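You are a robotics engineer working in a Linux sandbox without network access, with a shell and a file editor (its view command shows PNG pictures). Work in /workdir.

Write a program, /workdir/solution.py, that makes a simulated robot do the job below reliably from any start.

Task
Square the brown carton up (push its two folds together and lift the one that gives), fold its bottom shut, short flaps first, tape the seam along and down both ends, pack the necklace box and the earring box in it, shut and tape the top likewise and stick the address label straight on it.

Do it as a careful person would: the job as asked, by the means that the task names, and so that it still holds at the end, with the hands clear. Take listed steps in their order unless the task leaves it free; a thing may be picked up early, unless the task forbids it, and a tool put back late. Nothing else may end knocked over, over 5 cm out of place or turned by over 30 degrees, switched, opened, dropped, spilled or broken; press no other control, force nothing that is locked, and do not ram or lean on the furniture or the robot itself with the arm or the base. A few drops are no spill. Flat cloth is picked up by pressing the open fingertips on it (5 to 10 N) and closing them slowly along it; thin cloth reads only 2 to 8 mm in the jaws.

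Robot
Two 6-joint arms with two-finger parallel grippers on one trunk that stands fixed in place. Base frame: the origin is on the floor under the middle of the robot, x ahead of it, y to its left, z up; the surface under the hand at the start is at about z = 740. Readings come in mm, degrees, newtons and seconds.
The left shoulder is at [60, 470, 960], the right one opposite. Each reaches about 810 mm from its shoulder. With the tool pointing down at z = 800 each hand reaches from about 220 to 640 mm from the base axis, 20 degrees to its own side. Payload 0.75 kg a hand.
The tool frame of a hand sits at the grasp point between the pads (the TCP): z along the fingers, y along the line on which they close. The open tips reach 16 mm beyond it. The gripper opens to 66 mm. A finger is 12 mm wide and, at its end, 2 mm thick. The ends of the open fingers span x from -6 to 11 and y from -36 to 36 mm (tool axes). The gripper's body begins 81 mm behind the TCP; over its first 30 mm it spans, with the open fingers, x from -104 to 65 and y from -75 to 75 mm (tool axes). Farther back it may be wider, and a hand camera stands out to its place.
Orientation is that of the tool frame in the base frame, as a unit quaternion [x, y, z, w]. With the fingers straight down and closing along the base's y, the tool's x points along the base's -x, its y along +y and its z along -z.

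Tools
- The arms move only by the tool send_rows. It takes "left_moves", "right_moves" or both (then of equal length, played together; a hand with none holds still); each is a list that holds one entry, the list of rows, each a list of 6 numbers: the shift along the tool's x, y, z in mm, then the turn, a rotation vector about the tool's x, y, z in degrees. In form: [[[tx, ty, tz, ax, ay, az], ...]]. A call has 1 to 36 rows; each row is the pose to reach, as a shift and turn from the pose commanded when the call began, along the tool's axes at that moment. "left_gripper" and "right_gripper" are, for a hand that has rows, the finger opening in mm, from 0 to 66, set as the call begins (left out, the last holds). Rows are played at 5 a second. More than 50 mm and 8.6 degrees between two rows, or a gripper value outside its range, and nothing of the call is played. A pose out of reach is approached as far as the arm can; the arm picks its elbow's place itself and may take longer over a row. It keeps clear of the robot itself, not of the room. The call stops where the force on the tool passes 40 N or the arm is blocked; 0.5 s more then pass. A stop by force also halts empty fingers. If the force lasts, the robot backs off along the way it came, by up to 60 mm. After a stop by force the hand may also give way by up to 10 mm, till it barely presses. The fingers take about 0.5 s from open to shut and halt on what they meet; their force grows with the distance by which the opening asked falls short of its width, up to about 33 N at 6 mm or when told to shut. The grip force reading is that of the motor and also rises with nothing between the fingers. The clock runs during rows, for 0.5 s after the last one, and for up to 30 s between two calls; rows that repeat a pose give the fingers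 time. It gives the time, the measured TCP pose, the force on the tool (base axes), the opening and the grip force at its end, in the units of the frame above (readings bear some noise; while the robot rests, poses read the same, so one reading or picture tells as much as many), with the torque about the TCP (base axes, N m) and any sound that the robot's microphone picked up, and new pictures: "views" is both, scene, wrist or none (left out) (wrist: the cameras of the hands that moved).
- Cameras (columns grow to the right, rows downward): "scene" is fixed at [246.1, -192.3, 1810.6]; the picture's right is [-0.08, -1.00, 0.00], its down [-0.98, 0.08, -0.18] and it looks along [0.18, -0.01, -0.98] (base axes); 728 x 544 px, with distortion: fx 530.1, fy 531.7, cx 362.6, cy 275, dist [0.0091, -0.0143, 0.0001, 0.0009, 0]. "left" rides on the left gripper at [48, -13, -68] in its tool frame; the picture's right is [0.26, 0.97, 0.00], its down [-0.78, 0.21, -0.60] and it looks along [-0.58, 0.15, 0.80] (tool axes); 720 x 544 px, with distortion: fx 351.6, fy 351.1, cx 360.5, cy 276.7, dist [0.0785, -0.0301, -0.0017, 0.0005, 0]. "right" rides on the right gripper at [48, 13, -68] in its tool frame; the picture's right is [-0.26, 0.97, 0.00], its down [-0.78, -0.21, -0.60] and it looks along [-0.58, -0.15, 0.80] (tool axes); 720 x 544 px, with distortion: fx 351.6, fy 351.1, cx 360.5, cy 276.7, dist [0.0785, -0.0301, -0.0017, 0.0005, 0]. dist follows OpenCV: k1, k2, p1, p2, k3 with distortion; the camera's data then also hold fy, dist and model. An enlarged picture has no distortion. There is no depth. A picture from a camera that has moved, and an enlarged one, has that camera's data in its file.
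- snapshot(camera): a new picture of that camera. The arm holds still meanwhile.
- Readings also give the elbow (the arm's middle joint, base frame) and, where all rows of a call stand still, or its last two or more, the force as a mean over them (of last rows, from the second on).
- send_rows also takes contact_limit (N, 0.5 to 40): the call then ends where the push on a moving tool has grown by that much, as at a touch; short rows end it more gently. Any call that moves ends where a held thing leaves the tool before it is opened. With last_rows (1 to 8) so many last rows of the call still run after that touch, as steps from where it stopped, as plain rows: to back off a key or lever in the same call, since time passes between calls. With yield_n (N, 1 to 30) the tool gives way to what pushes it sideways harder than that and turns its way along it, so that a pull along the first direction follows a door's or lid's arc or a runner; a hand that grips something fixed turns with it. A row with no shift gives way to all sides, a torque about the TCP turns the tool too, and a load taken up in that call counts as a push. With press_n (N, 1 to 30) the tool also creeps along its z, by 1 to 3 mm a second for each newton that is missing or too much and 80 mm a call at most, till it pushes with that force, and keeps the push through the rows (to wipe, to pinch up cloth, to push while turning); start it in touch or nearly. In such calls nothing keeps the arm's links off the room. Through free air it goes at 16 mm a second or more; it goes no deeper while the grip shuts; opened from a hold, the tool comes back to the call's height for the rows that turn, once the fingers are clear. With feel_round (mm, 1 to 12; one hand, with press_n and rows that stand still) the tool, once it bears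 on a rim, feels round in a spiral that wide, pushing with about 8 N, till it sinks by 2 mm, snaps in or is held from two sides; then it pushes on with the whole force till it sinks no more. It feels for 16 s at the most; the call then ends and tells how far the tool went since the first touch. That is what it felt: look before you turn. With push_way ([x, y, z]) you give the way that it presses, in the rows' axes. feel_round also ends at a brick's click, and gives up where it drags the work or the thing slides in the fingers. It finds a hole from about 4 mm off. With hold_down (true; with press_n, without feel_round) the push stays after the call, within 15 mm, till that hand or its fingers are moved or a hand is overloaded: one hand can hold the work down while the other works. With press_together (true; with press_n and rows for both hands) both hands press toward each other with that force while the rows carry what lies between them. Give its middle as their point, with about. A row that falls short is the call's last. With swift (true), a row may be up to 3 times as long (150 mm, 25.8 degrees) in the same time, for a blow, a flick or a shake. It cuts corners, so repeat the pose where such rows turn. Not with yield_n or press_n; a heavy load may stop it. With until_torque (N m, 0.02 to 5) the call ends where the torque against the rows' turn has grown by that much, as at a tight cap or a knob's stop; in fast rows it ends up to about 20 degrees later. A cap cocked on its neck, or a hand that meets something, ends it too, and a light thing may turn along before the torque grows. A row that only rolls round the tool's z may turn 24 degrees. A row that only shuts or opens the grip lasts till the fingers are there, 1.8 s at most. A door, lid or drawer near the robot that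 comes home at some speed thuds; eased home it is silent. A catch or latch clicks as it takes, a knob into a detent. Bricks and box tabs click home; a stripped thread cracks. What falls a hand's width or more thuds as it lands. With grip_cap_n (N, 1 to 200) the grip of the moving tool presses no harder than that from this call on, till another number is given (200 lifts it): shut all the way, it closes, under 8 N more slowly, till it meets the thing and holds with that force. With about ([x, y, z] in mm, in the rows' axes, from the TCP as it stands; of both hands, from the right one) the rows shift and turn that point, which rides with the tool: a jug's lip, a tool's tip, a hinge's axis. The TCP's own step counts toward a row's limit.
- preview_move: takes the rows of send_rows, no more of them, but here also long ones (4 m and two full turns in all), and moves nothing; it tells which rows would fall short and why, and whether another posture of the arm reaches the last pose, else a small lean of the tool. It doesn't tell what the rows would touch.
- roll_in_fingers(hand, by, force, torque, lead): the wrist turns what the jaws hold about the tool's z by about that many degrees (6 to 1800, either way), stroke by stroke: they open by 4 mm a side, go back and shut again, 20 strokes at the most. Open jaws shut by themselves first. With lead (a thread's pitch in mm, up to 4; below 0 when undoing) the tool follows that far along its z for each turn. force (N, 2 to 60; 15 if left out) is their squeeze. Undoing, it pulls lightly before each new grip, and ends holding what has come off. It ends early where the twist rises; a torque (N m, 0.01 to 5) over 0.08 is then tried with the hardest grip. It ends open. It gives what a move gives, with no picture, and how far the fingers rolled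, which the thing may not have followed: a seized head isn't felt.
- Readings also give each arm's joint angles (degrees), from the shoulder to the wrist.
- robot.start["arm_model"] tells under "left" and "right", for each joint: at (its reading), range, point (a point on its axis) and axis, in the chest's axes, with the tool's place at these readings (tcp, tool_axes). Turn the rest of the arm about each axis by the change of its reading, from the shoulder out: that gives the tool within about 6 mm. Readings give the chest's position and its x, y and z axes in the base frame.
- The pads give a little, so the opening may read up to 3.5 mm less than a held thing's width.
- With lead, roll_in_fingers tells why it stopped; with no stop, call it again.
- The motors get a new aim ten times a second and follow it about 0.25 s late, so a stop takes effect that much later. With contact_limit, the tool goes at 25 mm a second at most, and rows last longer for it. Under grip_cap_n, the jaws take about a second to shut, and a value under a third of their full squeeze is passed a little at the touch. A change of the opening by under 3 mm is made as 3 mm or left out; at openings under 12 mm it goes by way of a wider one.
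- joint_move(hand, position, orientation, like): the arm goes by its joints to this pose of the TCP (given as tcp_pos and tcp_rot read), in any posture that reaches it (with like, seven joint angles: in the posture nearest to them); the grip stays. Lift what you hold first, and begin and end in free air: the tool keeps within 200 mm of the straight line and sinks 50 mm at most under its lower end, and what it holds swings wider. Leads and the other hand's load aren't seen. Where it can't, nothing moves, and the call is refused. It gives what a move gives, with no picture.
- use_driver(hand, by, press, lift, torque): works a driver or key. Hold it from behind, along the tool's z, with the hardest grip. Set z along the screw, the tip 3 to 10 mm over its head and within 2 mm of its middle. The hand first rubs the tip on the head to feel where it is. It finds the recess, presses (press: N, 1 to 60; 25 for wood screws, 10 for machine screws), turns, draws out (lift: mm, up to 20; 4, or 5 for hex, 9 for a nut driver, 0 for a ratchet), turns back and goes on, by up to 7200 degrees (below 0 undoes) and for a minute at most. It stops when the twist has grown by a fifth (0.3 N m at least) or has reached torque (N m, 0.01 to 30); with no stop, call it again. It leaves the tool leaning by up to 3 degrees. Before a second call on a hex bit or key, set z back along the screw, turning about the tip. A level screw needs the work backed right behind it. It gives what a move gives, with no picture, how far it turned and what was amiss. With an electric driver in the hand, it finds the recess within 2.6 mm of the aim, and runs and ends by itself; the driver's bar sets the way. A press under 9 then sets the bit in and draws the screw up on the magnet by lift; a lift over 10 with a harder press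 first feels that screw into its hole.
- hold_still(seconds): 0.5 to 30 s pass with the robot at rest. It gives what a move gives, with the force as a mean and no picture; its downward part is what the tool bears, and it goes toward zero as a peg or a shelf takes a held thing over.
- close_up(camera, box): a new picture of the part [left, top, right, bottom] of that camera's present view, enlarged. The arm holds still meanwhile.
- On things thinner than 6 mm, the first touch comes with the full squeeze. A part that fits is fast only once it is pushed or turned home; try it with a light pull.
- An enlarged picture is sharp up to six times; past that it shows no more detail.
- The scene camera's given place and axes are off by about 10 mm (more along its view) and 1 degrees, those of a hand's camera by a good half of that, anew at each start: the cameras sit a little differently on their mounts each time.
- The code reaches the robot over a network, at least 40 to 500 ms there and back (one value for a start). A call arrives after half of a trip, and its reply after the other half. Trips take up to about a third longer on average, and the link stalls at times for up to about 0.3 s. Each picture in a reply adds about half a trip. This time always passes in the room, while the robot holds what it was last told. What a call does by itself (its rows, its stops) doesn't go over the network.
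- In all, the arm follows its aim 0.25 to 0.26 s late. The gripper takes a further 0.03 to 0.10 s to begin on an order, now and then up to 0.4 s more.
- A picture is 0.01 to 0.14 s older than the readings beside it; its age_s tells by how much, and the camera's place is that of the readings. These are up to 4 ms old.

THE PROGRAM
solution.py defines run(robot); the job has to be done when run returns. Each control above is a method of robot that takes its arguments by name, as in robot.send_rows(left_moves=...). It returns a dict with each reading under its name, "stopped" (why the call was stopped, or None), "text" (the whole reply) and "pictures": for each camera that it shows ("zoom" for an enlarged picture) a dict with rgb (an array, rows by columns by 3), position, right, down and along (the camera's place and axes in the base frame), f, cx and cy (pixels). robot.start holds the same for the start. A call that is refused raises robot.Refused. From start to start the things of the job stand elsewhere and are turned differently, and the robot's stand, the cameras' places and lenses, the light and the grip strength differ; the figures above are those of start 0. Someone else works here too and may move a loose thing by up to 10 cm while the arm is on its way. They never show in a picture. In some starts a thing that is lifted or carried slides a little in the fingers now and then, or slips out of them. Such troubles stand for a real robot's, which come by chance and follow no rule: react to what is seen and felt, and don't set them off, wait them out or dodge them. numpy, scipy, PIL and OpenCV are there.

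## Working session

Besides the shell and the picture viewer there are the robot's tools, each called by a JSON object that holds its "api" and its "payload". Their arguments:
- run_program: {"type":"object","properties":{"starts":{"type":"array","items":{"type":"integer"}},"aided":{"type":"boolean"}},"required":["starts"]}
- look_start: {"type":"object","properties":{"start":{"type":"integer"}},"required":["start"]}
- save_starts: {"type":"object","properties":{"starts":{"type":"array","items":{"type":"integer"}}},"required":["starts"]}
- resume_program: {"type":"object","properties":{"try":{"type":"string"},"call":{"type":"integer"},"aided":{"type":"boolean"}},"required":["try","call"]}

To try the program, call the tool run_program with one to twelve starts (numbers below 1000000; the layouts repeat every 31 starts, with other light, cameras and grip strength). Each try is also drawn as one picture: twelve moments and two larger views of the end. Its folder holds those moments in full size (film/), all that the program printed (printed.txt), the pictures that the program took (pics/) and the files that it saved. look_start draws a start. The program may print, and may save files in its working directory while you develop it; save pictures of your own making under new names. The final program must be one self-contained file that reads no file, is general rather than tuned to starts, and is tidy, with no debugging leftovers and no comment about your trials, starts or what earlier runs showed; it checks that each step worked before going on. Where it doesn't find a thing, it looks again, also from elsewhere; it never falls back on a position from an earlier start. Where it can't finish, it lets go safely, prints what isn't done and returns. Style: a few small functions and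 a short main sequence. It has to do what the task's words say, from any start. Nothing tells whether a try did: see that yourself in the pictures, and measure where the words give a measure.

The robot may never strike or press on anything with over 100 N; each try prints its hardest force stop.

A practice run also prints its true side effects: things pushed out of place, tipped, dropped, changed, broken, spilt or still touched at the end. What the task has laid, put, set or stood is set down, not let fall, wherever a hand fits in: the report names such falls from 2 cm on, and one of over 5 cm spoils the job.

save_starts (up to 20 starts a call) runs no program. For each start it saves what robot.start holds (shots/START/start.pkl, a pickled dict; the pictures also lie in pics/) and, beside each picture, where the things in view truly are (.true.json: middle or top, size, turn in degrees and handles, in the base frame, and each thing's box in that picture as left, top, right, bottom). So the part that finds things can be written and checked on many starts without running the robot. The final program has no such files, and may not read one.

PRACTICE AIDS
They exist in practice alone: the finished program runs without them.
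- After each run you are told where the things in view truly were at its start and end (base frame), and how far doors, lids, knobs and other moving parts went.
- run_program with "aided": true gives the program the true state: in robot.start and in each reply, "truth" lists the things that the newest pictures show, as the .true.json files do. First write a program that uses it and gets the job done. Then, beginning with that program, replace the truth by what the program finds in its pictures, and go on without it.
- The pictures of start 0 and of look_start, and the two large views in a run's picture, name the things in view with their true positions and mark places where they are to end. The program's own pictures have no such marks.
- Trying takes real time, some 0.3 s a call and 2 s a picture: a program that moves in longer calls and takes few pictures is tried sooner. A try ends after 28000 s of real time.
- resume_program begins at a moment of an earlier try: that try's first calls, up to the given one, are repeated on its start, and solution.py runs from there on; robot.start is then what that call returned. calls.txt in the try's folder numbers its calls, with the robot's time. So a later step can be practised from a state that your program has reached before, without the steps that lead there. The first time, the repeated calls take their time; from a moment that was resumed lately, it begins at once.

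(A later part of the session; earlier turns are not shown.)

```bash
cd /workdir && for s in 17 15 6 13; do echo == $s; ./lg 108_start$s 120 500 "find<\|packed\|plan pick\|plan set\|plan peer\|views\|force\|SET_ITEM\|e<pick\|e<draw\|l<set\|m<\|go<\|back<\|RECOVER\|PICK_ITEM\|DRAW_OUT\|engage<\|leave<set\|pick_item<" | cut -c1-125; done
```

```text
== 17
147 == 2 under label
147 plan draw_out l 22 (30,50,90)
159 UNDER [-69.6 44.8 40 ] room -14
159 plan draw_out l 22 (30,50,90)
205 plan draw_out l 10 (-60,90,90)
219 MOVED earring box [358.6 192.4 -45 ] [465,104,757] 44 0
219 UNDER [-94.1 19 -159.7] room -14
219 plan draw_out l 26 (30,75,90)
234 MOVED earring box [358.6 192.4 -45 ] [478,67,757] 46 0
253 TROUBLE Dropped('stopped in row 3 (left hand): the held thing left the tool') ['back:2781','set_item_down:1581','travel:6
266 MOVED earring box [358.6 192.4 -45 ] [482,68,757] 48 0
276 UNDER [-143.4 -36.2 19.6] room 8
309 plan draw_out l 10 (30,50,-90)
324 UNDER [-62.6 1.8 -64.9] room -14
324 plan draw_out l 18 (30,50,-90)
366 plan draw_out l 11 (0,50,90)
381 UNDER [-55.8 50.4 -113.3] room -14
381 plan draw_out l 13 (-60,50,90)
428 TROUBLE SystemError('hook done') ['under_label:2783']
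== 15
137 TROUBLE Dropped('stopped in row 6 (left hand): the held thing left the tool') ['make_room:2424','clear_the_way:1598','pic
183 == 2 under label
183 plan draw_out l 12 (30,50,-90)
197 UNDER [-68.8 38 19.4] room -14
197 plan draw_out l 20 (0,50,90)
240 plan draw_out l -5 (30,75,90)
256 UNDER [-57.7 -12.3 -93.8] room -15
256 plan draw_out l 13 (0,50,90)
299 plan draw_out l 1 (0,60,90)
312 UNDER [-59.4 -4.7 -1.8] room -14
312 plan draw_out l 15 (0,50,90)
353 plan draw_out l 18 (0,75,90)
368 MOVED earring box [313.6 284 0 ] [325,310,757] 105 0
368 UNDER [-86.2 46.2 1.8] room -14
368 plan draw_out l 24 (0,75,-90)
383 MOVED earring box [313.6 284 0 ] [313,315,757] 104 0
409 MOVED earring box [313.6 284 0 ] [310,315,757] 103 0
411 TROUBLE SystemError('hook done') ['under_label:2783']
== 6
147 == 2 under label
147 plan draw_out l 6 (30,50,90)
162 MOVED necklace box [431.7 241 -45 ] [495,204,755] -129 0
162 UNDER [-149.1 111.4 58.4] room -15
162 plan draw_out l 20 (-150,90,-90)
200 plan draw_out l 20 (30,50,90)
208 plan draw_out l 22 (0,60,90)
224 UNDER [-76.6 0.5 -47.4] room -14
224 plan draw_out l 23 (0,60,90)
270 plan draw_out l -4 (0,60,90)
287 MOVED necklace box [389.2 251.7 -89.5] [501,248,755] -148 0
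287 UNDER [-61.5 -1.5 -57.5] room -14
287 plan draw_out l 17 (0,50,90)
329 plan draw_out l 6 (0,50,90)
337 plan draw_out l 7 (0,50,90)
353 UNDER [-54.6 55 -73.8] room -14
353 plan draw_out l 13 (-60,50,90)
399 TROUBLE SystemError('hook done') ['under_label:2783']
== 13
129 plan draw_out l 27 (-60,75,-90)
170 == 2 under label
170 plan draw_out l 13 (0,50,90)
185 UNDER [-59.1 34.6 -2.8] room -14
185 plan draw_out l 16 (0,50,90)
224 plan draw_out l -1 (0,60,90)
241 MOVED earring box [409.6 208.6 -0.9] [523,205,757] 91 0
241 UNDER [-74.3 -11 -54.6] room -15
241 plan draw_out l 24 (0,60,90)
246 plan draw_out l 24 (0,60,90)
291 plan draw_out l 15 (0,50,90)
299 plan draw_out l 5 (0,50,-90)
313 UNDER [-63.7 -1.4 -0.7] room -14
313 plan draw_out l 19 (0,50,90)
358 plan draw_out l -1 (-60,75,-90)
380 MOVED necklace box [309.8 191.3 -90.5] [464,186,755] 2 0
380 MOVED earring box [410.7 207.9 0 ] [524,206,757] 92 0
390 plan draw_out l 29 (-90,90,-90)
395 plan draw_out l 29 (-90,90,-90)
407 UNDER [-116.2 27.6 -89.7] room -1
420 TROUBLE Trouble('the necklace box is not between the fingers') ['back:2781','pick_item:1552']
439 UNDER [-124.5 44.1 -90.1] room -2
439 plan draw_out l 29 (-60,90,90)
477 TROUBLE SystemError('hook done') ['under_label:2783']
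```

```bash
cd /workdir && grep -n TROUBLE runs/108_start90/log.txt | head -3 | cut -c1-200; grep "earrin" runs/108_start90/log.txt | grep " F" | head -50 | sed -e 's/  */ /g' -e 's/\[ /[/g' -e 's/\. / /g' -e 's/\.\]/]/g' | cut -c1-130
```

```text
81:333 598s TROUBLE Trouble('the earring box does not keep still') ['back:2781', 'pick_item:1542', 'draw_out:1521', 'engage:1380']
99:367 640s TROUBLE Trouble('the earring box does not keep still') ['back:2781', 'pick_item:1542', 'draw_out:1521', 'engage:1380']
117:401 683s TROUBLE Trouble('the earring box does not keep still') ['back:2781', 'pick_item:1542', 'draw_out:1521', 'engage:1380']
98 175s F7 search<survey earrin [443 136 38] q0.92 s2.0 rs err [-1.6 -0.9 0.2]
150 287s F15 engage<pick_item earrin [444 137 38] q0.90 s1.8 rls err [-1.2 -0.5 0.2]
158 295s F16 pick_item<clear_the_way earrin [444 136 38] q0.84 s1.5 rls err [-0.8 -0.9 0.2]
173 323s F17 leave<set_item_down earrin [422 256 -90] q0.86 s2.0 rs err [-2 -1.4 0 ]
178 331s F18 engage<draw_out earrin [422 255 -90] q0.78 s2.4 rls err [-1.6 -1.8 0 ]
187 351s F19 leave<draw_out earrin [519 169 -91] q0.90 s2.0 rls err [-1.3 -0.2 -0.9]
192 361s F20 engage<draw_out earrin [519 170 -90] q0.90 s1.9 rls err [-1.3 1 0 ]
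204 384s F22 leave<draw_out earrin [500 274 -102] q0.89 s2.0 rsrs err [-1.5 0.8 0.1]
209 394s F23 engage<pick_item earrin [500 274 -102] q0.91 s1.8 rls err [-1.5 0.8 0.1]
217 402s F24 pick_item<back earrin [500 273 -102] q0.88 s1.7 rls err [-1.5 0 0.1]
229 429s F25 leave<set_item_down earrin [422 257 -91] q0.88 s2.0 rs err [-1.4 -0.9 -0.9]
300 548s F36 engage<draw_out earrin [540 237 -60] q0.88 s1.8 rlsrls err [-1.1 -0.9 0.2]
305 555s F37 engage<draw_out earrin [540 237 -60] q0.88 s1.8 rls err [-1.1 -0.7 0.2]
318 579s F39 leave<draw_out earrin [518 162 -101] q0.51 s2.2 rlsrls err [10.7 8.4 88.4]
323 588s F40 engage<draw_out earrin [517 147 -99] q0.52 s1.9 rls err [9.8 -6.6 -89.9]
328 593s F41 engage<draw_out earrin [500 145 -100] q0.47 s2.3 rls err [-7.3 -9.1 89 ]
333 598s F42 engage<draw_out earrin [513 143 -99] q0.48 s2.0 rls err [6.3 -11.1 89.5]
350 611s F45 find<find_item earrin [517 161 -99] q0.48 s2.1 rls err [9.9 7.4 89.5]
350 611s packed earring box False (array([-289.4, 10.9, -137.9]), 72, 0)
357 630s F47 engage<draw_out earrin [510 141 -100] q0.54 s1.9 rls err [3 -12.6 89.3]
362 636s F48 engage<draw_out earrin [496 145 -97] q0.49 s2.2 rls err [-11.3 -8.6 -87.8]
367 640s F49 engage<draw_out earrin [513 143 -100] q0.50 s2.0 rls err [6.5 -11.1 89.1]
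384 653s F52 find<find_item earrin [517 162 -100] q0.51 s2.1 rls err [10.4 8.3 89.1]
384 653s packed earring box False (array([-289.4, 10.9, -138.3]), 72, 0)
391 673s F54 engage<draw_out earrin [516 147 -105] q0.57 s1.8 rls err [9.4 -7.3 83.9]
396 678s F55 engage<draw_out earrin [496 150 -98] q0.50 s2.2 rls err [-11 -4.1 -89.3]
401 683s F56 engage<draw_out earrin [514 143 -99] q0.51 s2.0 rls err [6.8 -11.1 89.8]
418 696s F59 find<find_item earrin [517 162 -99] q0.50 s2.1 rls err [10.1 8.3 89.8]
418 696s packed earring box False (array([-289.8, 10.9, -137.6]), 72, 0)
425 716s F61 engage<draw_out earrin [515 142 -99] q0.58 s1.9 rls err [8.4 -12.4 89.6]
430 721s F62 engage<draw_out earrin [495 145 -99] q0.44 s2.2 rls err [-11.7 -9.2 -89.7]
435 726s F63 engage<draw_out earrin [513 143 -100] q0.50 s2.1 rls err [6.5 -11.3 89.5]
456 741s F66 find<find_item earrin [517 162 -99] q0.49 s2.1 rls err [9.6 8.1 -89.7]
456 741s packed earring box False (array([-289.3, 10.9, -138 ]), 72, 0)
463 760s F68 engage<draw_out earrin [515 142 -100] q0.59 s1.9 rls err [8 -12.4 89.5]
468 765s F69 engage<draw_out earrin [517 146 -100] q0.51 s2.2 rls err [10 -7.7 89.5]
478 784s F70 leave<draw_out earrin [511 164 -98] q0.47 s2.0 rs err [7.1 -7.2 -88.7]
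483 791s F71 engage<draw_out earrin [513 163 -99] q0.50 s2.0 rls err [8.7 -8.2 89.6]
493 812s F72 leave<draw_out earrin [413 167 -99] q0.54 s2.0 rs err [-11.7 -3.3 -89.5]
498 821s F73 engage<pick_item earrin [412 162 -99] q0.61 s1.8 rls err [-13.1 -7.6 89.6]
505 828s F74 pick_item<back earrin [412 162 -99] q0.44 s1.5 rls err [-12.7 -8.4 89.6]
525 855s F77 find<find_item earrin [424 157 -95] q0.51 s2.0 rs err [-12.3 -9.1 -89.5]
525 855s packed earring box False (array([-311.5, 10.9, -70 ]), 75, 0)
532 876s F79 engage<pick_item earrin [423 157 -96] q0.56 s1.8 rls err [-13.1 -9.2 89.7]
540 884s F80 pick_item<back earrin [423 162 -96] q0.52 s1.5 rls err [-12.7 -4.1 89.7]
560 911s F83 find<find_item earrin [431 154 -94] q0.51 s2.0 rs err [-11.5 -9.3 -88.8]
560 911s packed earring box False (array([-308.5, 10.9, -75.1]), 76, 0)
567 933s F85 engage<pick_item earrin [430 159 -95] q0.58 s1.9 rls err [-11.9 -3.9 89.9]
575 941s F86 pick_item<back earrin [435 159 -94] q0.45 s1.6 rls err [-6.9 -4.3 -89.4]
595 967s F89 find<find_item earrin [435 156 -94] q0.53 s2.0 rs err [-11.3 -4.7 89.6]
```

```bash
cd /workdir; ls; wc -l src/*.py; cat mks
```

```text
__pycache__
dev
lg
mk
mkr
mks
mont.py
out
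pics
runs
shots
show
sol_106.py
solution.py
src
src_089
src_090
src_091
src_092
src_093
src_094
src_100
src_103
src_104
src_106
src_107
start0
summ.py
    30 src/dv_b1.py
    20 src/dv_c1.py
    18 src/dv_c2.py
    23 src/dv_c3.py
    24 src/dv_c4.py
    23 src/dv_d1.py
    28 src/dv_hooks.py
   134 src/dv_run.py
    20 src/dv_survey.py
   216 src/s1_geometry.py
   227 src/s2_robot.py
   207 src/s3_room.py
   139 src/s4_calib.py
   211 src/s5_vision.py
   238 src/s6_things.py
   158 src/s7_senses.py
   611 src/s8_a_carton.py
   393 src/s8_b_tape.py
   168 src/s9_main.py
  2888 total
#!/bin/sh
cd /workdir; cat src/s[0-9]_*.py $(for f in "$@"; do echo src/dv_$f.py; done) > solution.py; python3 -m py_compile solution.py
```

```bash
cd /workdir; cat src/s6*.py
```

```text
# ---------------------------------------------------------------- the things of the job

LONG, WIDE, TALL, FLAP, CARD = 210, 150, 101, 75, 3.5
TOP, END = (TALL + CARD) / 2, LONG / 2 + CARD
SHORT_FLAPS, LONG_FLAPS = (0, 2), (1, 3)
ROLLER = np.array([141.5, -48.5, 0])


class Thing(Box):
    """Something with a level x axis. Its parts, as boxes, and its look are given in its own frame."""
    weight, middle, fair_fit = 0, (0, 0, 0), .33

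    @property
    def place(self):
        return np.r_[self.centre[:2], self.yaw]

    def placed(self, place, lift=0):
        return self.but(centre=np.r_[place[:2], self.centre[2] + lift], R=rz(place[2] - self.yaw) @ self.R)

    def boxes(self):
        return [part.moved(self.centre, self.R) for part in self.parts()]

    def sketch(self, *focus):
        home = self.placed((0, 0, 0))
        return self.look(*focus).moved(home.centre, home.R)

    def shaped(self, evidences):
        """The same, in the shape that fits the views best."""
        return self

    def variants(self):
        """The ways that it may lie after a mishap."""
        return [self]


class Item(Thing):
    """A small box to be packed, with its x along its length. Strong light may bleach its lid."""
    fair_fit = .24

    def __init__(self, name, size, colour):
        super().__init__((0, 0, TABLE + size[2] / 2), np.eye(3), size)
        self.name, self.colour = name, colour

    def parts(self):
        return [span(-self.half, self.half)]

    def look(self):
        a, b, c = self.half - [5, 5, 0]
        lines = box_lines(self.parts()[0]) + rectangle(-a, a, -b, b, c)
        sides = span(-self.half * [1, 1, .5], self.half * [1, 1, .5]).skin(14)
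        sides = sides[(np.abs(sides) > self.half - .1).sum(1) == 1]
        return Sketch(self.parts(), lines, [(area(-a, a, -b, b, c), self.colour, .6), (sides, self.colour, .4)], 4)

    def variants(self):
        a, b, c = sorted(2 * self.half, reverse=True)
        return [Item(self.name, size, self.colour).placed(self.place) for size in ((a, b, c), (a, c, b))]


class Label(Thing):
    name = 'label'

    def __init__(self, centre, R):
        super().__init__(centre, R, (90, 60, 0))

    def parts(self):
        return [span(-self.half, self.half)]

    def look(self):
        return Sketch([], rectangle(-45, 45, -30, 30, 0), [(area(-42, 42, -27, 27, 0), 'white', .5)], 4)


class Feeder(Thing):
    """The label feeder, with its origin in the middle of the label and its x from the label's free end inward."""
    name = 'label feeder'

    def __init__(self):
        super().__init__((0, 0, TABLE + 75), np.eye(3), (190, 120, 0))

    def parts(self):
        """Its body, and a margin round the label's free end, which a touch would pull off."""
        return [span((-21, -60, -75), (97, 60, 0)), span((-45, -30, -4), (-21, 30, 0)).grown(8)]

    def look(self):
        body = span((-12, -60, -75), (97, 60, -1))
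        rim = np.vstack([area(0, 90, y, y + 16, 0) for y in (-54, 38)] + [area(54, 90, -30, 30, 0)])
        return Sketch([body], box_lines(body) + rectangle(-45, 45, -30, 30, 0) * 2,
                      [(area(-10, 40, -25, 25, 0), 'white', .2), (rim, 'white', -.2)], 4)


class Gun(Thing):
    """The tape gun on its side, with its x from the handle to the roller."""
    name, weight, middle = 'tape gun', 4.5, (10, 0, 0)

    def __init__(self):
        super().__init__((0, 0, TABLE + 29), np.eye(3), (307, 125, 58))

    @property
    def upside_down(self):
        return self.R[2, 2] < -.9

    def parts(self):
        return [span((-153, -30, -17), (-27, -6, 17)), span((-14, -44, -29), (92, 61, 29)), span((90, -60, -29), (153, -20, 29))]

    def look(self):
        handle = span((-153, -30, -15), (-27, -6, 15))
        roll = [Box((39, 8.8, 1), rz(turn), (90, 52, 48)) for turn in (0, 60, 120)]
        rims = [(39, 8.8, 25, 52.5), (39, 8.8, -23, 52.5), (39, 8.8, 25, 36), (*ROLLER[:2], 25, 12, 12), (*ROLLER[:2], -25, 12, 12)]
        faces = [(-90 + x, -18 + 12 * cos(a), 15 * sin(a)) for x in range(-55, 56, 10) for a in (0, 90, 180, 270)]
        plate = [(x, y, -28) for x, y in ((-36, -32), (98, -43), (141, -53), (147, -43), (70, 26), (-36, 22))]
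        sketch = Sketch([handle, span((-36, -36, -28), (76, 22, -26))] + roll,
                        box_lines(handle) + ring(plate) + [line for rim in rims for line in ring(circle(*rim))],
                        [(np.array(faces), 'red', .3), (np.vstack([circle(39, 8.8, z, 26) for z in (25, -23)]), 'red', .3)], 4)
        return sketch.moved(Z * 2, ry(4)) if self.upside_down else sketch

    def variants(self):
        return [Gun().but(R=rx(roll)).placed(self.place) for roll in (0, 180)]


class Carton(Thing):
    """x runs along the seam and z out of the end that is in work. Sides 0 and 2 are the short walls, at +x and -x.

    shear is the angle between the walls; upper and lower are the flaps' angles at +z and -z, 0 when open, 90 when shut.
    """
    name = 'carton'

    def __init__(self):
        super().__init__((0, 0, 0), rx(90), (LONG, WIDE, TALL + 2 * FLAP))
        self.upper, self.lower, self.shear = (0, 0, 0, 0), (0, 0, 0, 0), 2

    @property
    def lying(self):
        return abs(self.R[2, 1]) > .7

    @property
    def shut(self):
        return min(self.upper[1::2]) > 75

    @property
    def fair_fit(self):
        """Flat, its creases hardly show."""
        return .25 if self.shear < 20 else .33

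    def folded(self, sides, angle):
        return self.but(upper=tuple(angle if side in sides else old for side, old in enumerate(self.upper)))

    def turned_over(self):
        return self.but(R=rz(self.yaw), upper=(0,) * 4, lower=(90,) * 4).resting()

    def variants(self):
        if self.lower[0]:
            return [self, self.but(upper=(50,) * 4)]
        lying, standing = (self.but(R=rz(self.yaw) @ rx(roll)).resting() for roll in (90, 0))
        if min(self.upper) > 70:
            return [standing, self.but(R=rz(self.yaw) @ rx(-90)).resting(), self.turned_over(), lying, standing.folded(LONG_FLAPS, 30)]
        if self.lying:
            return [lying.but(shear=shear).resting() for shear in (2, 25, 50, 75, 95)] + [standing.but(shear=90)]
        return [standing, standing.but(upper=(50,) * 4), lying]

    def resting(self):
        """The same, on the table."""
        lowest = min(box.centre[2] - np.abs(box.R[2]) @ box.half for box in self.boxes())
        return self.placed(self.place, TABLE - lowest)

    def wall(self, side):
        """A wall's middle, its axes with x outward, and its width, in the carton's frame."""
        short, lean = side in SHORT_FLAPS, self.shear - 90
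        axes = rz(90 * side + lean * short)
        inner = rz(90 * side) @ X * LONG / 2 if short else rz(90 * side + lean) @ X * WIDE / 2
        return inner + axes[:, 0] * CARD / 2, axes, WIDE if short else LONG

    def flap(self, side, angle, end=1):
        """A flap's hinge and its axes, x outward and z toward its free edge, in the carton's frame."""
        middle, axes, _ = self.wall(side)
        return middle + Z * end * (TALL / 2 - CARD * (side in SHORT_FLAPS)), axes @ rx(90 - 90 * end) @ ry(-angle)

    def on_flap(self, side, angle, out, along, up):
        hinge, axes = self.flap(side, angle)
        return self.at(*hinge + axes @ [out, along, up])

    def plate(self, side, angle, end=1):
        hinge, axes = self.flap(side, angle, end)
        return Box(hinge + axes[:, 2] * FLAP / 2, axes, (CARD, self.wall(side)[2] - 6, FLAP))

    def parts(self):
        walls = [Box(*self.wall(side)[:2], (CARD, self.wall(side)[2], TALL - 2 * CARD * (side in SHORT_FLAPS))) for side in range(4)]
        return walls + [self.plate(side, angle, end) for end, angles in ((1, self.upper), (-1, self.lower))
                        for side, angle in enumerate(angles) if angle is not None]

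    def look(self, side=None):
        """The whole carton, or one of its upper flaps."""
        parts = self.parts()
        shown = parts if side is None else [self.plate(side, self.upper[side])]
        spots, rim = np.array(list(itertools.product((-1, 1), (-.6, .6), (-.5, .5)))), np.linspace((0, -1, 1), (0, 1, 1), 20)
        return Sketch(parts, [line for box in shown for line in box_lines(box)],
                      [(np.vstack([box.spots(spots) for box in shown]), 'brown', .25),
                       (np.vstack([box.spots(rim) for box in shown[-8:]]), 'ribbed', .25 if side is None else .6)], 7)

    def racked(self, shear):
        """The same at another shear. Lying, its highest wall stays over where it was."""
        shift = self.R[:, 0] * WIDE / 2 * (cos(self.shear) - cos(shear)) * self.lying
        return self.moved(shift, np.eye(3)).but(shear=shear).resting()

    def shaped(self, evidences):
        shears = np.minimum(self.shear + np.arange(-12, 13, 2), 135) if self.lying else np.arange(81, 99, 1.5)
        cartons = [self.racked(shear) for shear in np.unique(np.where(shears < 20, 2, shears))]
        rows = [scan(evidences, each.sketch(), each.place, (6, 6), 0, 1.5, 1)[0] for each in cartons]
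        carton, row = max(zip(cartons, rows), key=lambda pair: pair[1][3])
        carton = carton.placed(row[:3])
        for side in () if self.lying else LONG_FLAPS if self.shut else range(4):
            def worth(angle):
                sketch = carton.folded([side], angle).sketch(side)
                said = sum(agreement(evidence, sketch, carton.place)[0][0] for evidence in evidences)
                return said / sketch.weights.sum() - .14 * ramp(abs(angle - self.upper[side]), 3, 14)

            angles = np.clip(self.upper[side] + np.arange(-48, 49, 3), -45, 130 if side in SHORT_FLAPS else 92)
            carton = carton.folded([side], max(set(angles), key=worth))
        return carton


def score(evidences, thing):
    sketch = thing.sketch()
    sums = [agreement(evidence, sketch, thing.place) for evidence in evidences]
    return sum(total[0] for total, _ in sums) / sum(weight for _, weight in sums)


def fit(evidences, guess, reach, turn):
    """The thing near the guess, in place and shape, that fits the views best."""
    rough = guess.placed(locate(evidences, guess.sketch(), guess.place, reach, turn))
    thing = rough.shaped(evidences)
    if thing is rough:
        return thing
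    again = thing.placed(locate(evidences, thing.sketch(), thing.place, 25, 4))
    if norm(again.place[:2] - thing.place[:2]) > 3:
        again = again.but(upper=guess.upper).shaped(evidences)
        again = again.placed(locate(evidences, again.sketch(), again.place, 5, 3))
    return again
```

```bash
cd /workdir; cat src/s7*.py
```

```text
# ---------------------------------------------------------------- knowing where things are

WATCH = {hand: postures(hand, *eye_pose(hand, np.array([215, 410 * s - 25, 1240]), (430, -70, 860), 0, 21))[0]
         for hand, s in SIDE.items()}
ITEMS = [Item('necklace box', (120, 50, 30), 'teal'), Item('earring box', (70, 50, 34), 'pink')]


def table_edges(views):
    """x of the wooden table's front edge and y of its left edge: the last lines along which it gets much brighter."""
    def step(ahead, along, point):
        grid = np.array([[point(a, b) for b in along] for a in ahead], float)
        changes = []
        for view in views:
            colour = np.log(view.sample(grid) + 15.)
            colour[view.sample(grid, (~covered(view)).astype(np.uint8)) == 0] = np.nan
            changes.append(colour[4:] - colour[:-4])
        changes = np.ma.masked_invalid(np.concatenate(changes, 1))
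        change = np.ma.median(changes, 1).filled(0) @ [2, 0, -1] * ramp(changes.count(1).min(1), 0, 25)
        return ahead[np.flatnonzero(change >= max(.15, change.max() * .45)).max(initial=0)]

    front = step(range(172, 380, 3), range(-450, 150, 8), lambda x, y: (x, y, TABLE))
    return front, step(range(460, 150, -3), range(front + 20, 800, 6), lambda y, x: (x, y, TABLE))


class Job:
    """The robot and what it knows of the things round it."""

    def __init__(self, robot):
        self.bot, self.things, self.fixed, self.packed, self.retries = Bot(robot), {}, list(SURROUNDINGS), set(), 0
        self.gun_home = self.label = None

    @property
    def carton(self):
        return self.things['carton']

    def others(self, *without):
        return [box for name, thing in self.things.items() if name not in without for box in thing.boxes()]

    def room(self, *without):
        return self.fixed + self.others(*without)

    def withdraw(self, hands=SIDE):
        """Take those of the hands that are free to where they watch the work."""
        for arm in map(self.bot.arms.get, hands):
            if not arm.busy and not arm.held and np.abs(arm.goal - WATCH[arm.hand]).max() > 2:
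                travel(self.bot, arm.hand, WATCH[arm.hand], self.room())

    def evidence(self, views, thing):
        top = skin(thing.boxes(), 1e3)[:, 2].max()
        hiding = [box for name, near in self.things.items() for box in near.boxes()
                  if name != thing.name and box.centre[2] > top + 10]
        hiding += [box.moved(*arm.pose) for arm in self.bot.arms.values() for box in arm.cargo() if arm.held.name != thing.name]
        return [Evidence(view, hiding) for view in views]

    def look_at(self, thing):
        """Evidence from enlarged pictures of all cameras that have the thing in view."""
        corners, views = skin(thing.boxes(), 1e3), []
        margin = max(30, 125 - thing.half[0])
        region = np.vstack([corners + [x, y, 0] for x in (-margin, margin) for y in (-margin, margin)])
        for camera, view in self.bot.whole_views.items():
            if camera in SIDE:
                if isinstance(self.bot.arms[camera].held, Gun) and not isinstance(thing, Gun):
                    continue
                (p, R), (offset, mount), view = self.bot.arms[camera].pose, camera_mount(camera), copy.copy(view)
                view.eye = p + R @ offset, R @ mount
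            pixels = view.pixels(skin(thing.boxes(), 30))
            if ((pixels > 0) & (pixels < view.size)).all(1).mean() > .2:
                views.append(self.bot.view(camera, view.box_round(region)))
        return self.evidence(views, thing)

    def measure(self, *guesses):
        """Look for a thing round its guessed places and shapes, and keep the one that fits best."""
        for _ in range(3):
            evidences = self.look_at(guesses[0])
            thing = best_fit(evidences, guesses, 110, 35)
            if norm(thing.place[:2] - guesses[0].place[:2]) < 30:
                break
            guesses = [thing]
        quality, seen = judge(evidences, thing.sketch(), thing.place)
        if quality < thing.fair_fit or seen < .4:
            raise Lost(f'the {thing.name} is not seen')
        self.things[thing.name] = thing
        return thing

    def peer(self, hand, target, places):
        """Turn a hand's camera on the target from the first of the places that it reaches well."""
        options = {(rank, roll): [eye_pose(hand, place, target, roll)] for rank, place in enumerate(places) for roll in range(-150, 181, 30)}
        travel(self.bot, hand, Plan(hand, options, 66, self.room(), cost=lambda rank, _: rank * 5).joints[0], self.room(), 66)

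    def search(self, *guesses, reach=200, turn=180):
        """Look for a thing all over the table; failing that, with each free hand from nearer by."""
        self.withdraw()
        views, target = [self.bot.view(camera) for camera in ('scene', *SIDE)], guesses[0].centre
        free = [hand for hand, arm in self.bot.arms.items() if not arm.busy and not arm.held]
        for hand in [None] + sorted(free, key=lambda hand: norm(shoulder(hand) - target)):
            with suppress(Lost, NoWay):
                if hand:
                    self.withdraw()
                    home = unit((shoulder(hand) - target) * [1, 1, 0])
                    self.peer(hand, target, [np.r_[(target + home * back)[:2], 1150] for back in range(60, 400, 60)])
                    views += [self.bot.view(hand), self.bot.view()]
                return self.measure(best_fit(self.evidence(views, guesses[0]), guesses, reach, turn))
        raise Lost(f'the {guesses[0].name} was not found')

    def find(self, thing):
        """Look for a thing that may have moved or fallen."""
        try:
            return self.measure(*thing.variants())
        except Lost:
            return self.search(*thing.variants(), reach=300)

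    def survey(self):
        self.withdraw()
        self.front, self.left_edge = table_edges([self.bot.view(camera) for camera in ('scene', *SIDE)])
        self.fixed.append(span((175, self.left_edge + 50, TABLE), (1100, 1100, 830)))
        self.search(Feeder().placed((570, self.left_edge - 170, 0)), turn=75)
        self.search(Gun().placed((490, -480, 0)), turn=60)
        for item in ITEMS:
            self.search(item.placed((self.front + 160, self.left_edge - 170, 0)), turn=90)
        self.search(Carton().resting().placed((470, -200, -90)))


def best_fit(evidences, guesses, reach, turn):
    return max((fit(evidences, guess, reach, turn) for guess in guesses),
               key=lambda thing: 2 * score(evidences, thing) + judge(evidences, thing.sketch(), thing.place)[0])


def engage(job, name, planner):
    """Take hands to the starts of their plans for a thing and look again. Gives the thing and the plans, fitted to it."""
    for _ in range(3):
        before = job.things[name]
        plans = planner(before)
        job.withdraw([hand for hand in SIDE if all(plan.hand != hand for plan in plans)])
        for plan in plans:
            travel(job.bot, plan.hand, plan.joints[0], job.room(), plan.opening)
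        now = job.measure(before)
        if norm(now.place[:2] - before.place[:2]) < 12 and abs(wrap(now.yaw - before.yaw)) < 4:
            turn = rz(now.yaw - before.yaw)
            for plan in plans:
                plan.poses = [(now.centre + turn @ (p - before.centre), turn @ R, *load) for p, R, *load in plan.poses]
            return now, *plans
    raise Trouble(f'the {name} does not keep still')


def push_flaps(job, plans):
    job.bot.follow({plan.hand: plan.poses[1:] for plan in plans}, speed=8)
    if any(norm(arm.aim[0] - arm.pose[0]) > 20 for arm in job.bot.arms.values()):
        raise Trouble('a flap does not give way')


def leave(job, hands, *expected, height=70):
    """Take the hands away and see what has become of the thing."""
    rise(job.bot, hands, height)
    job.things[expected[0].name] = expected[0]
    job.withdraw()
    return job.measure(*expected)
```

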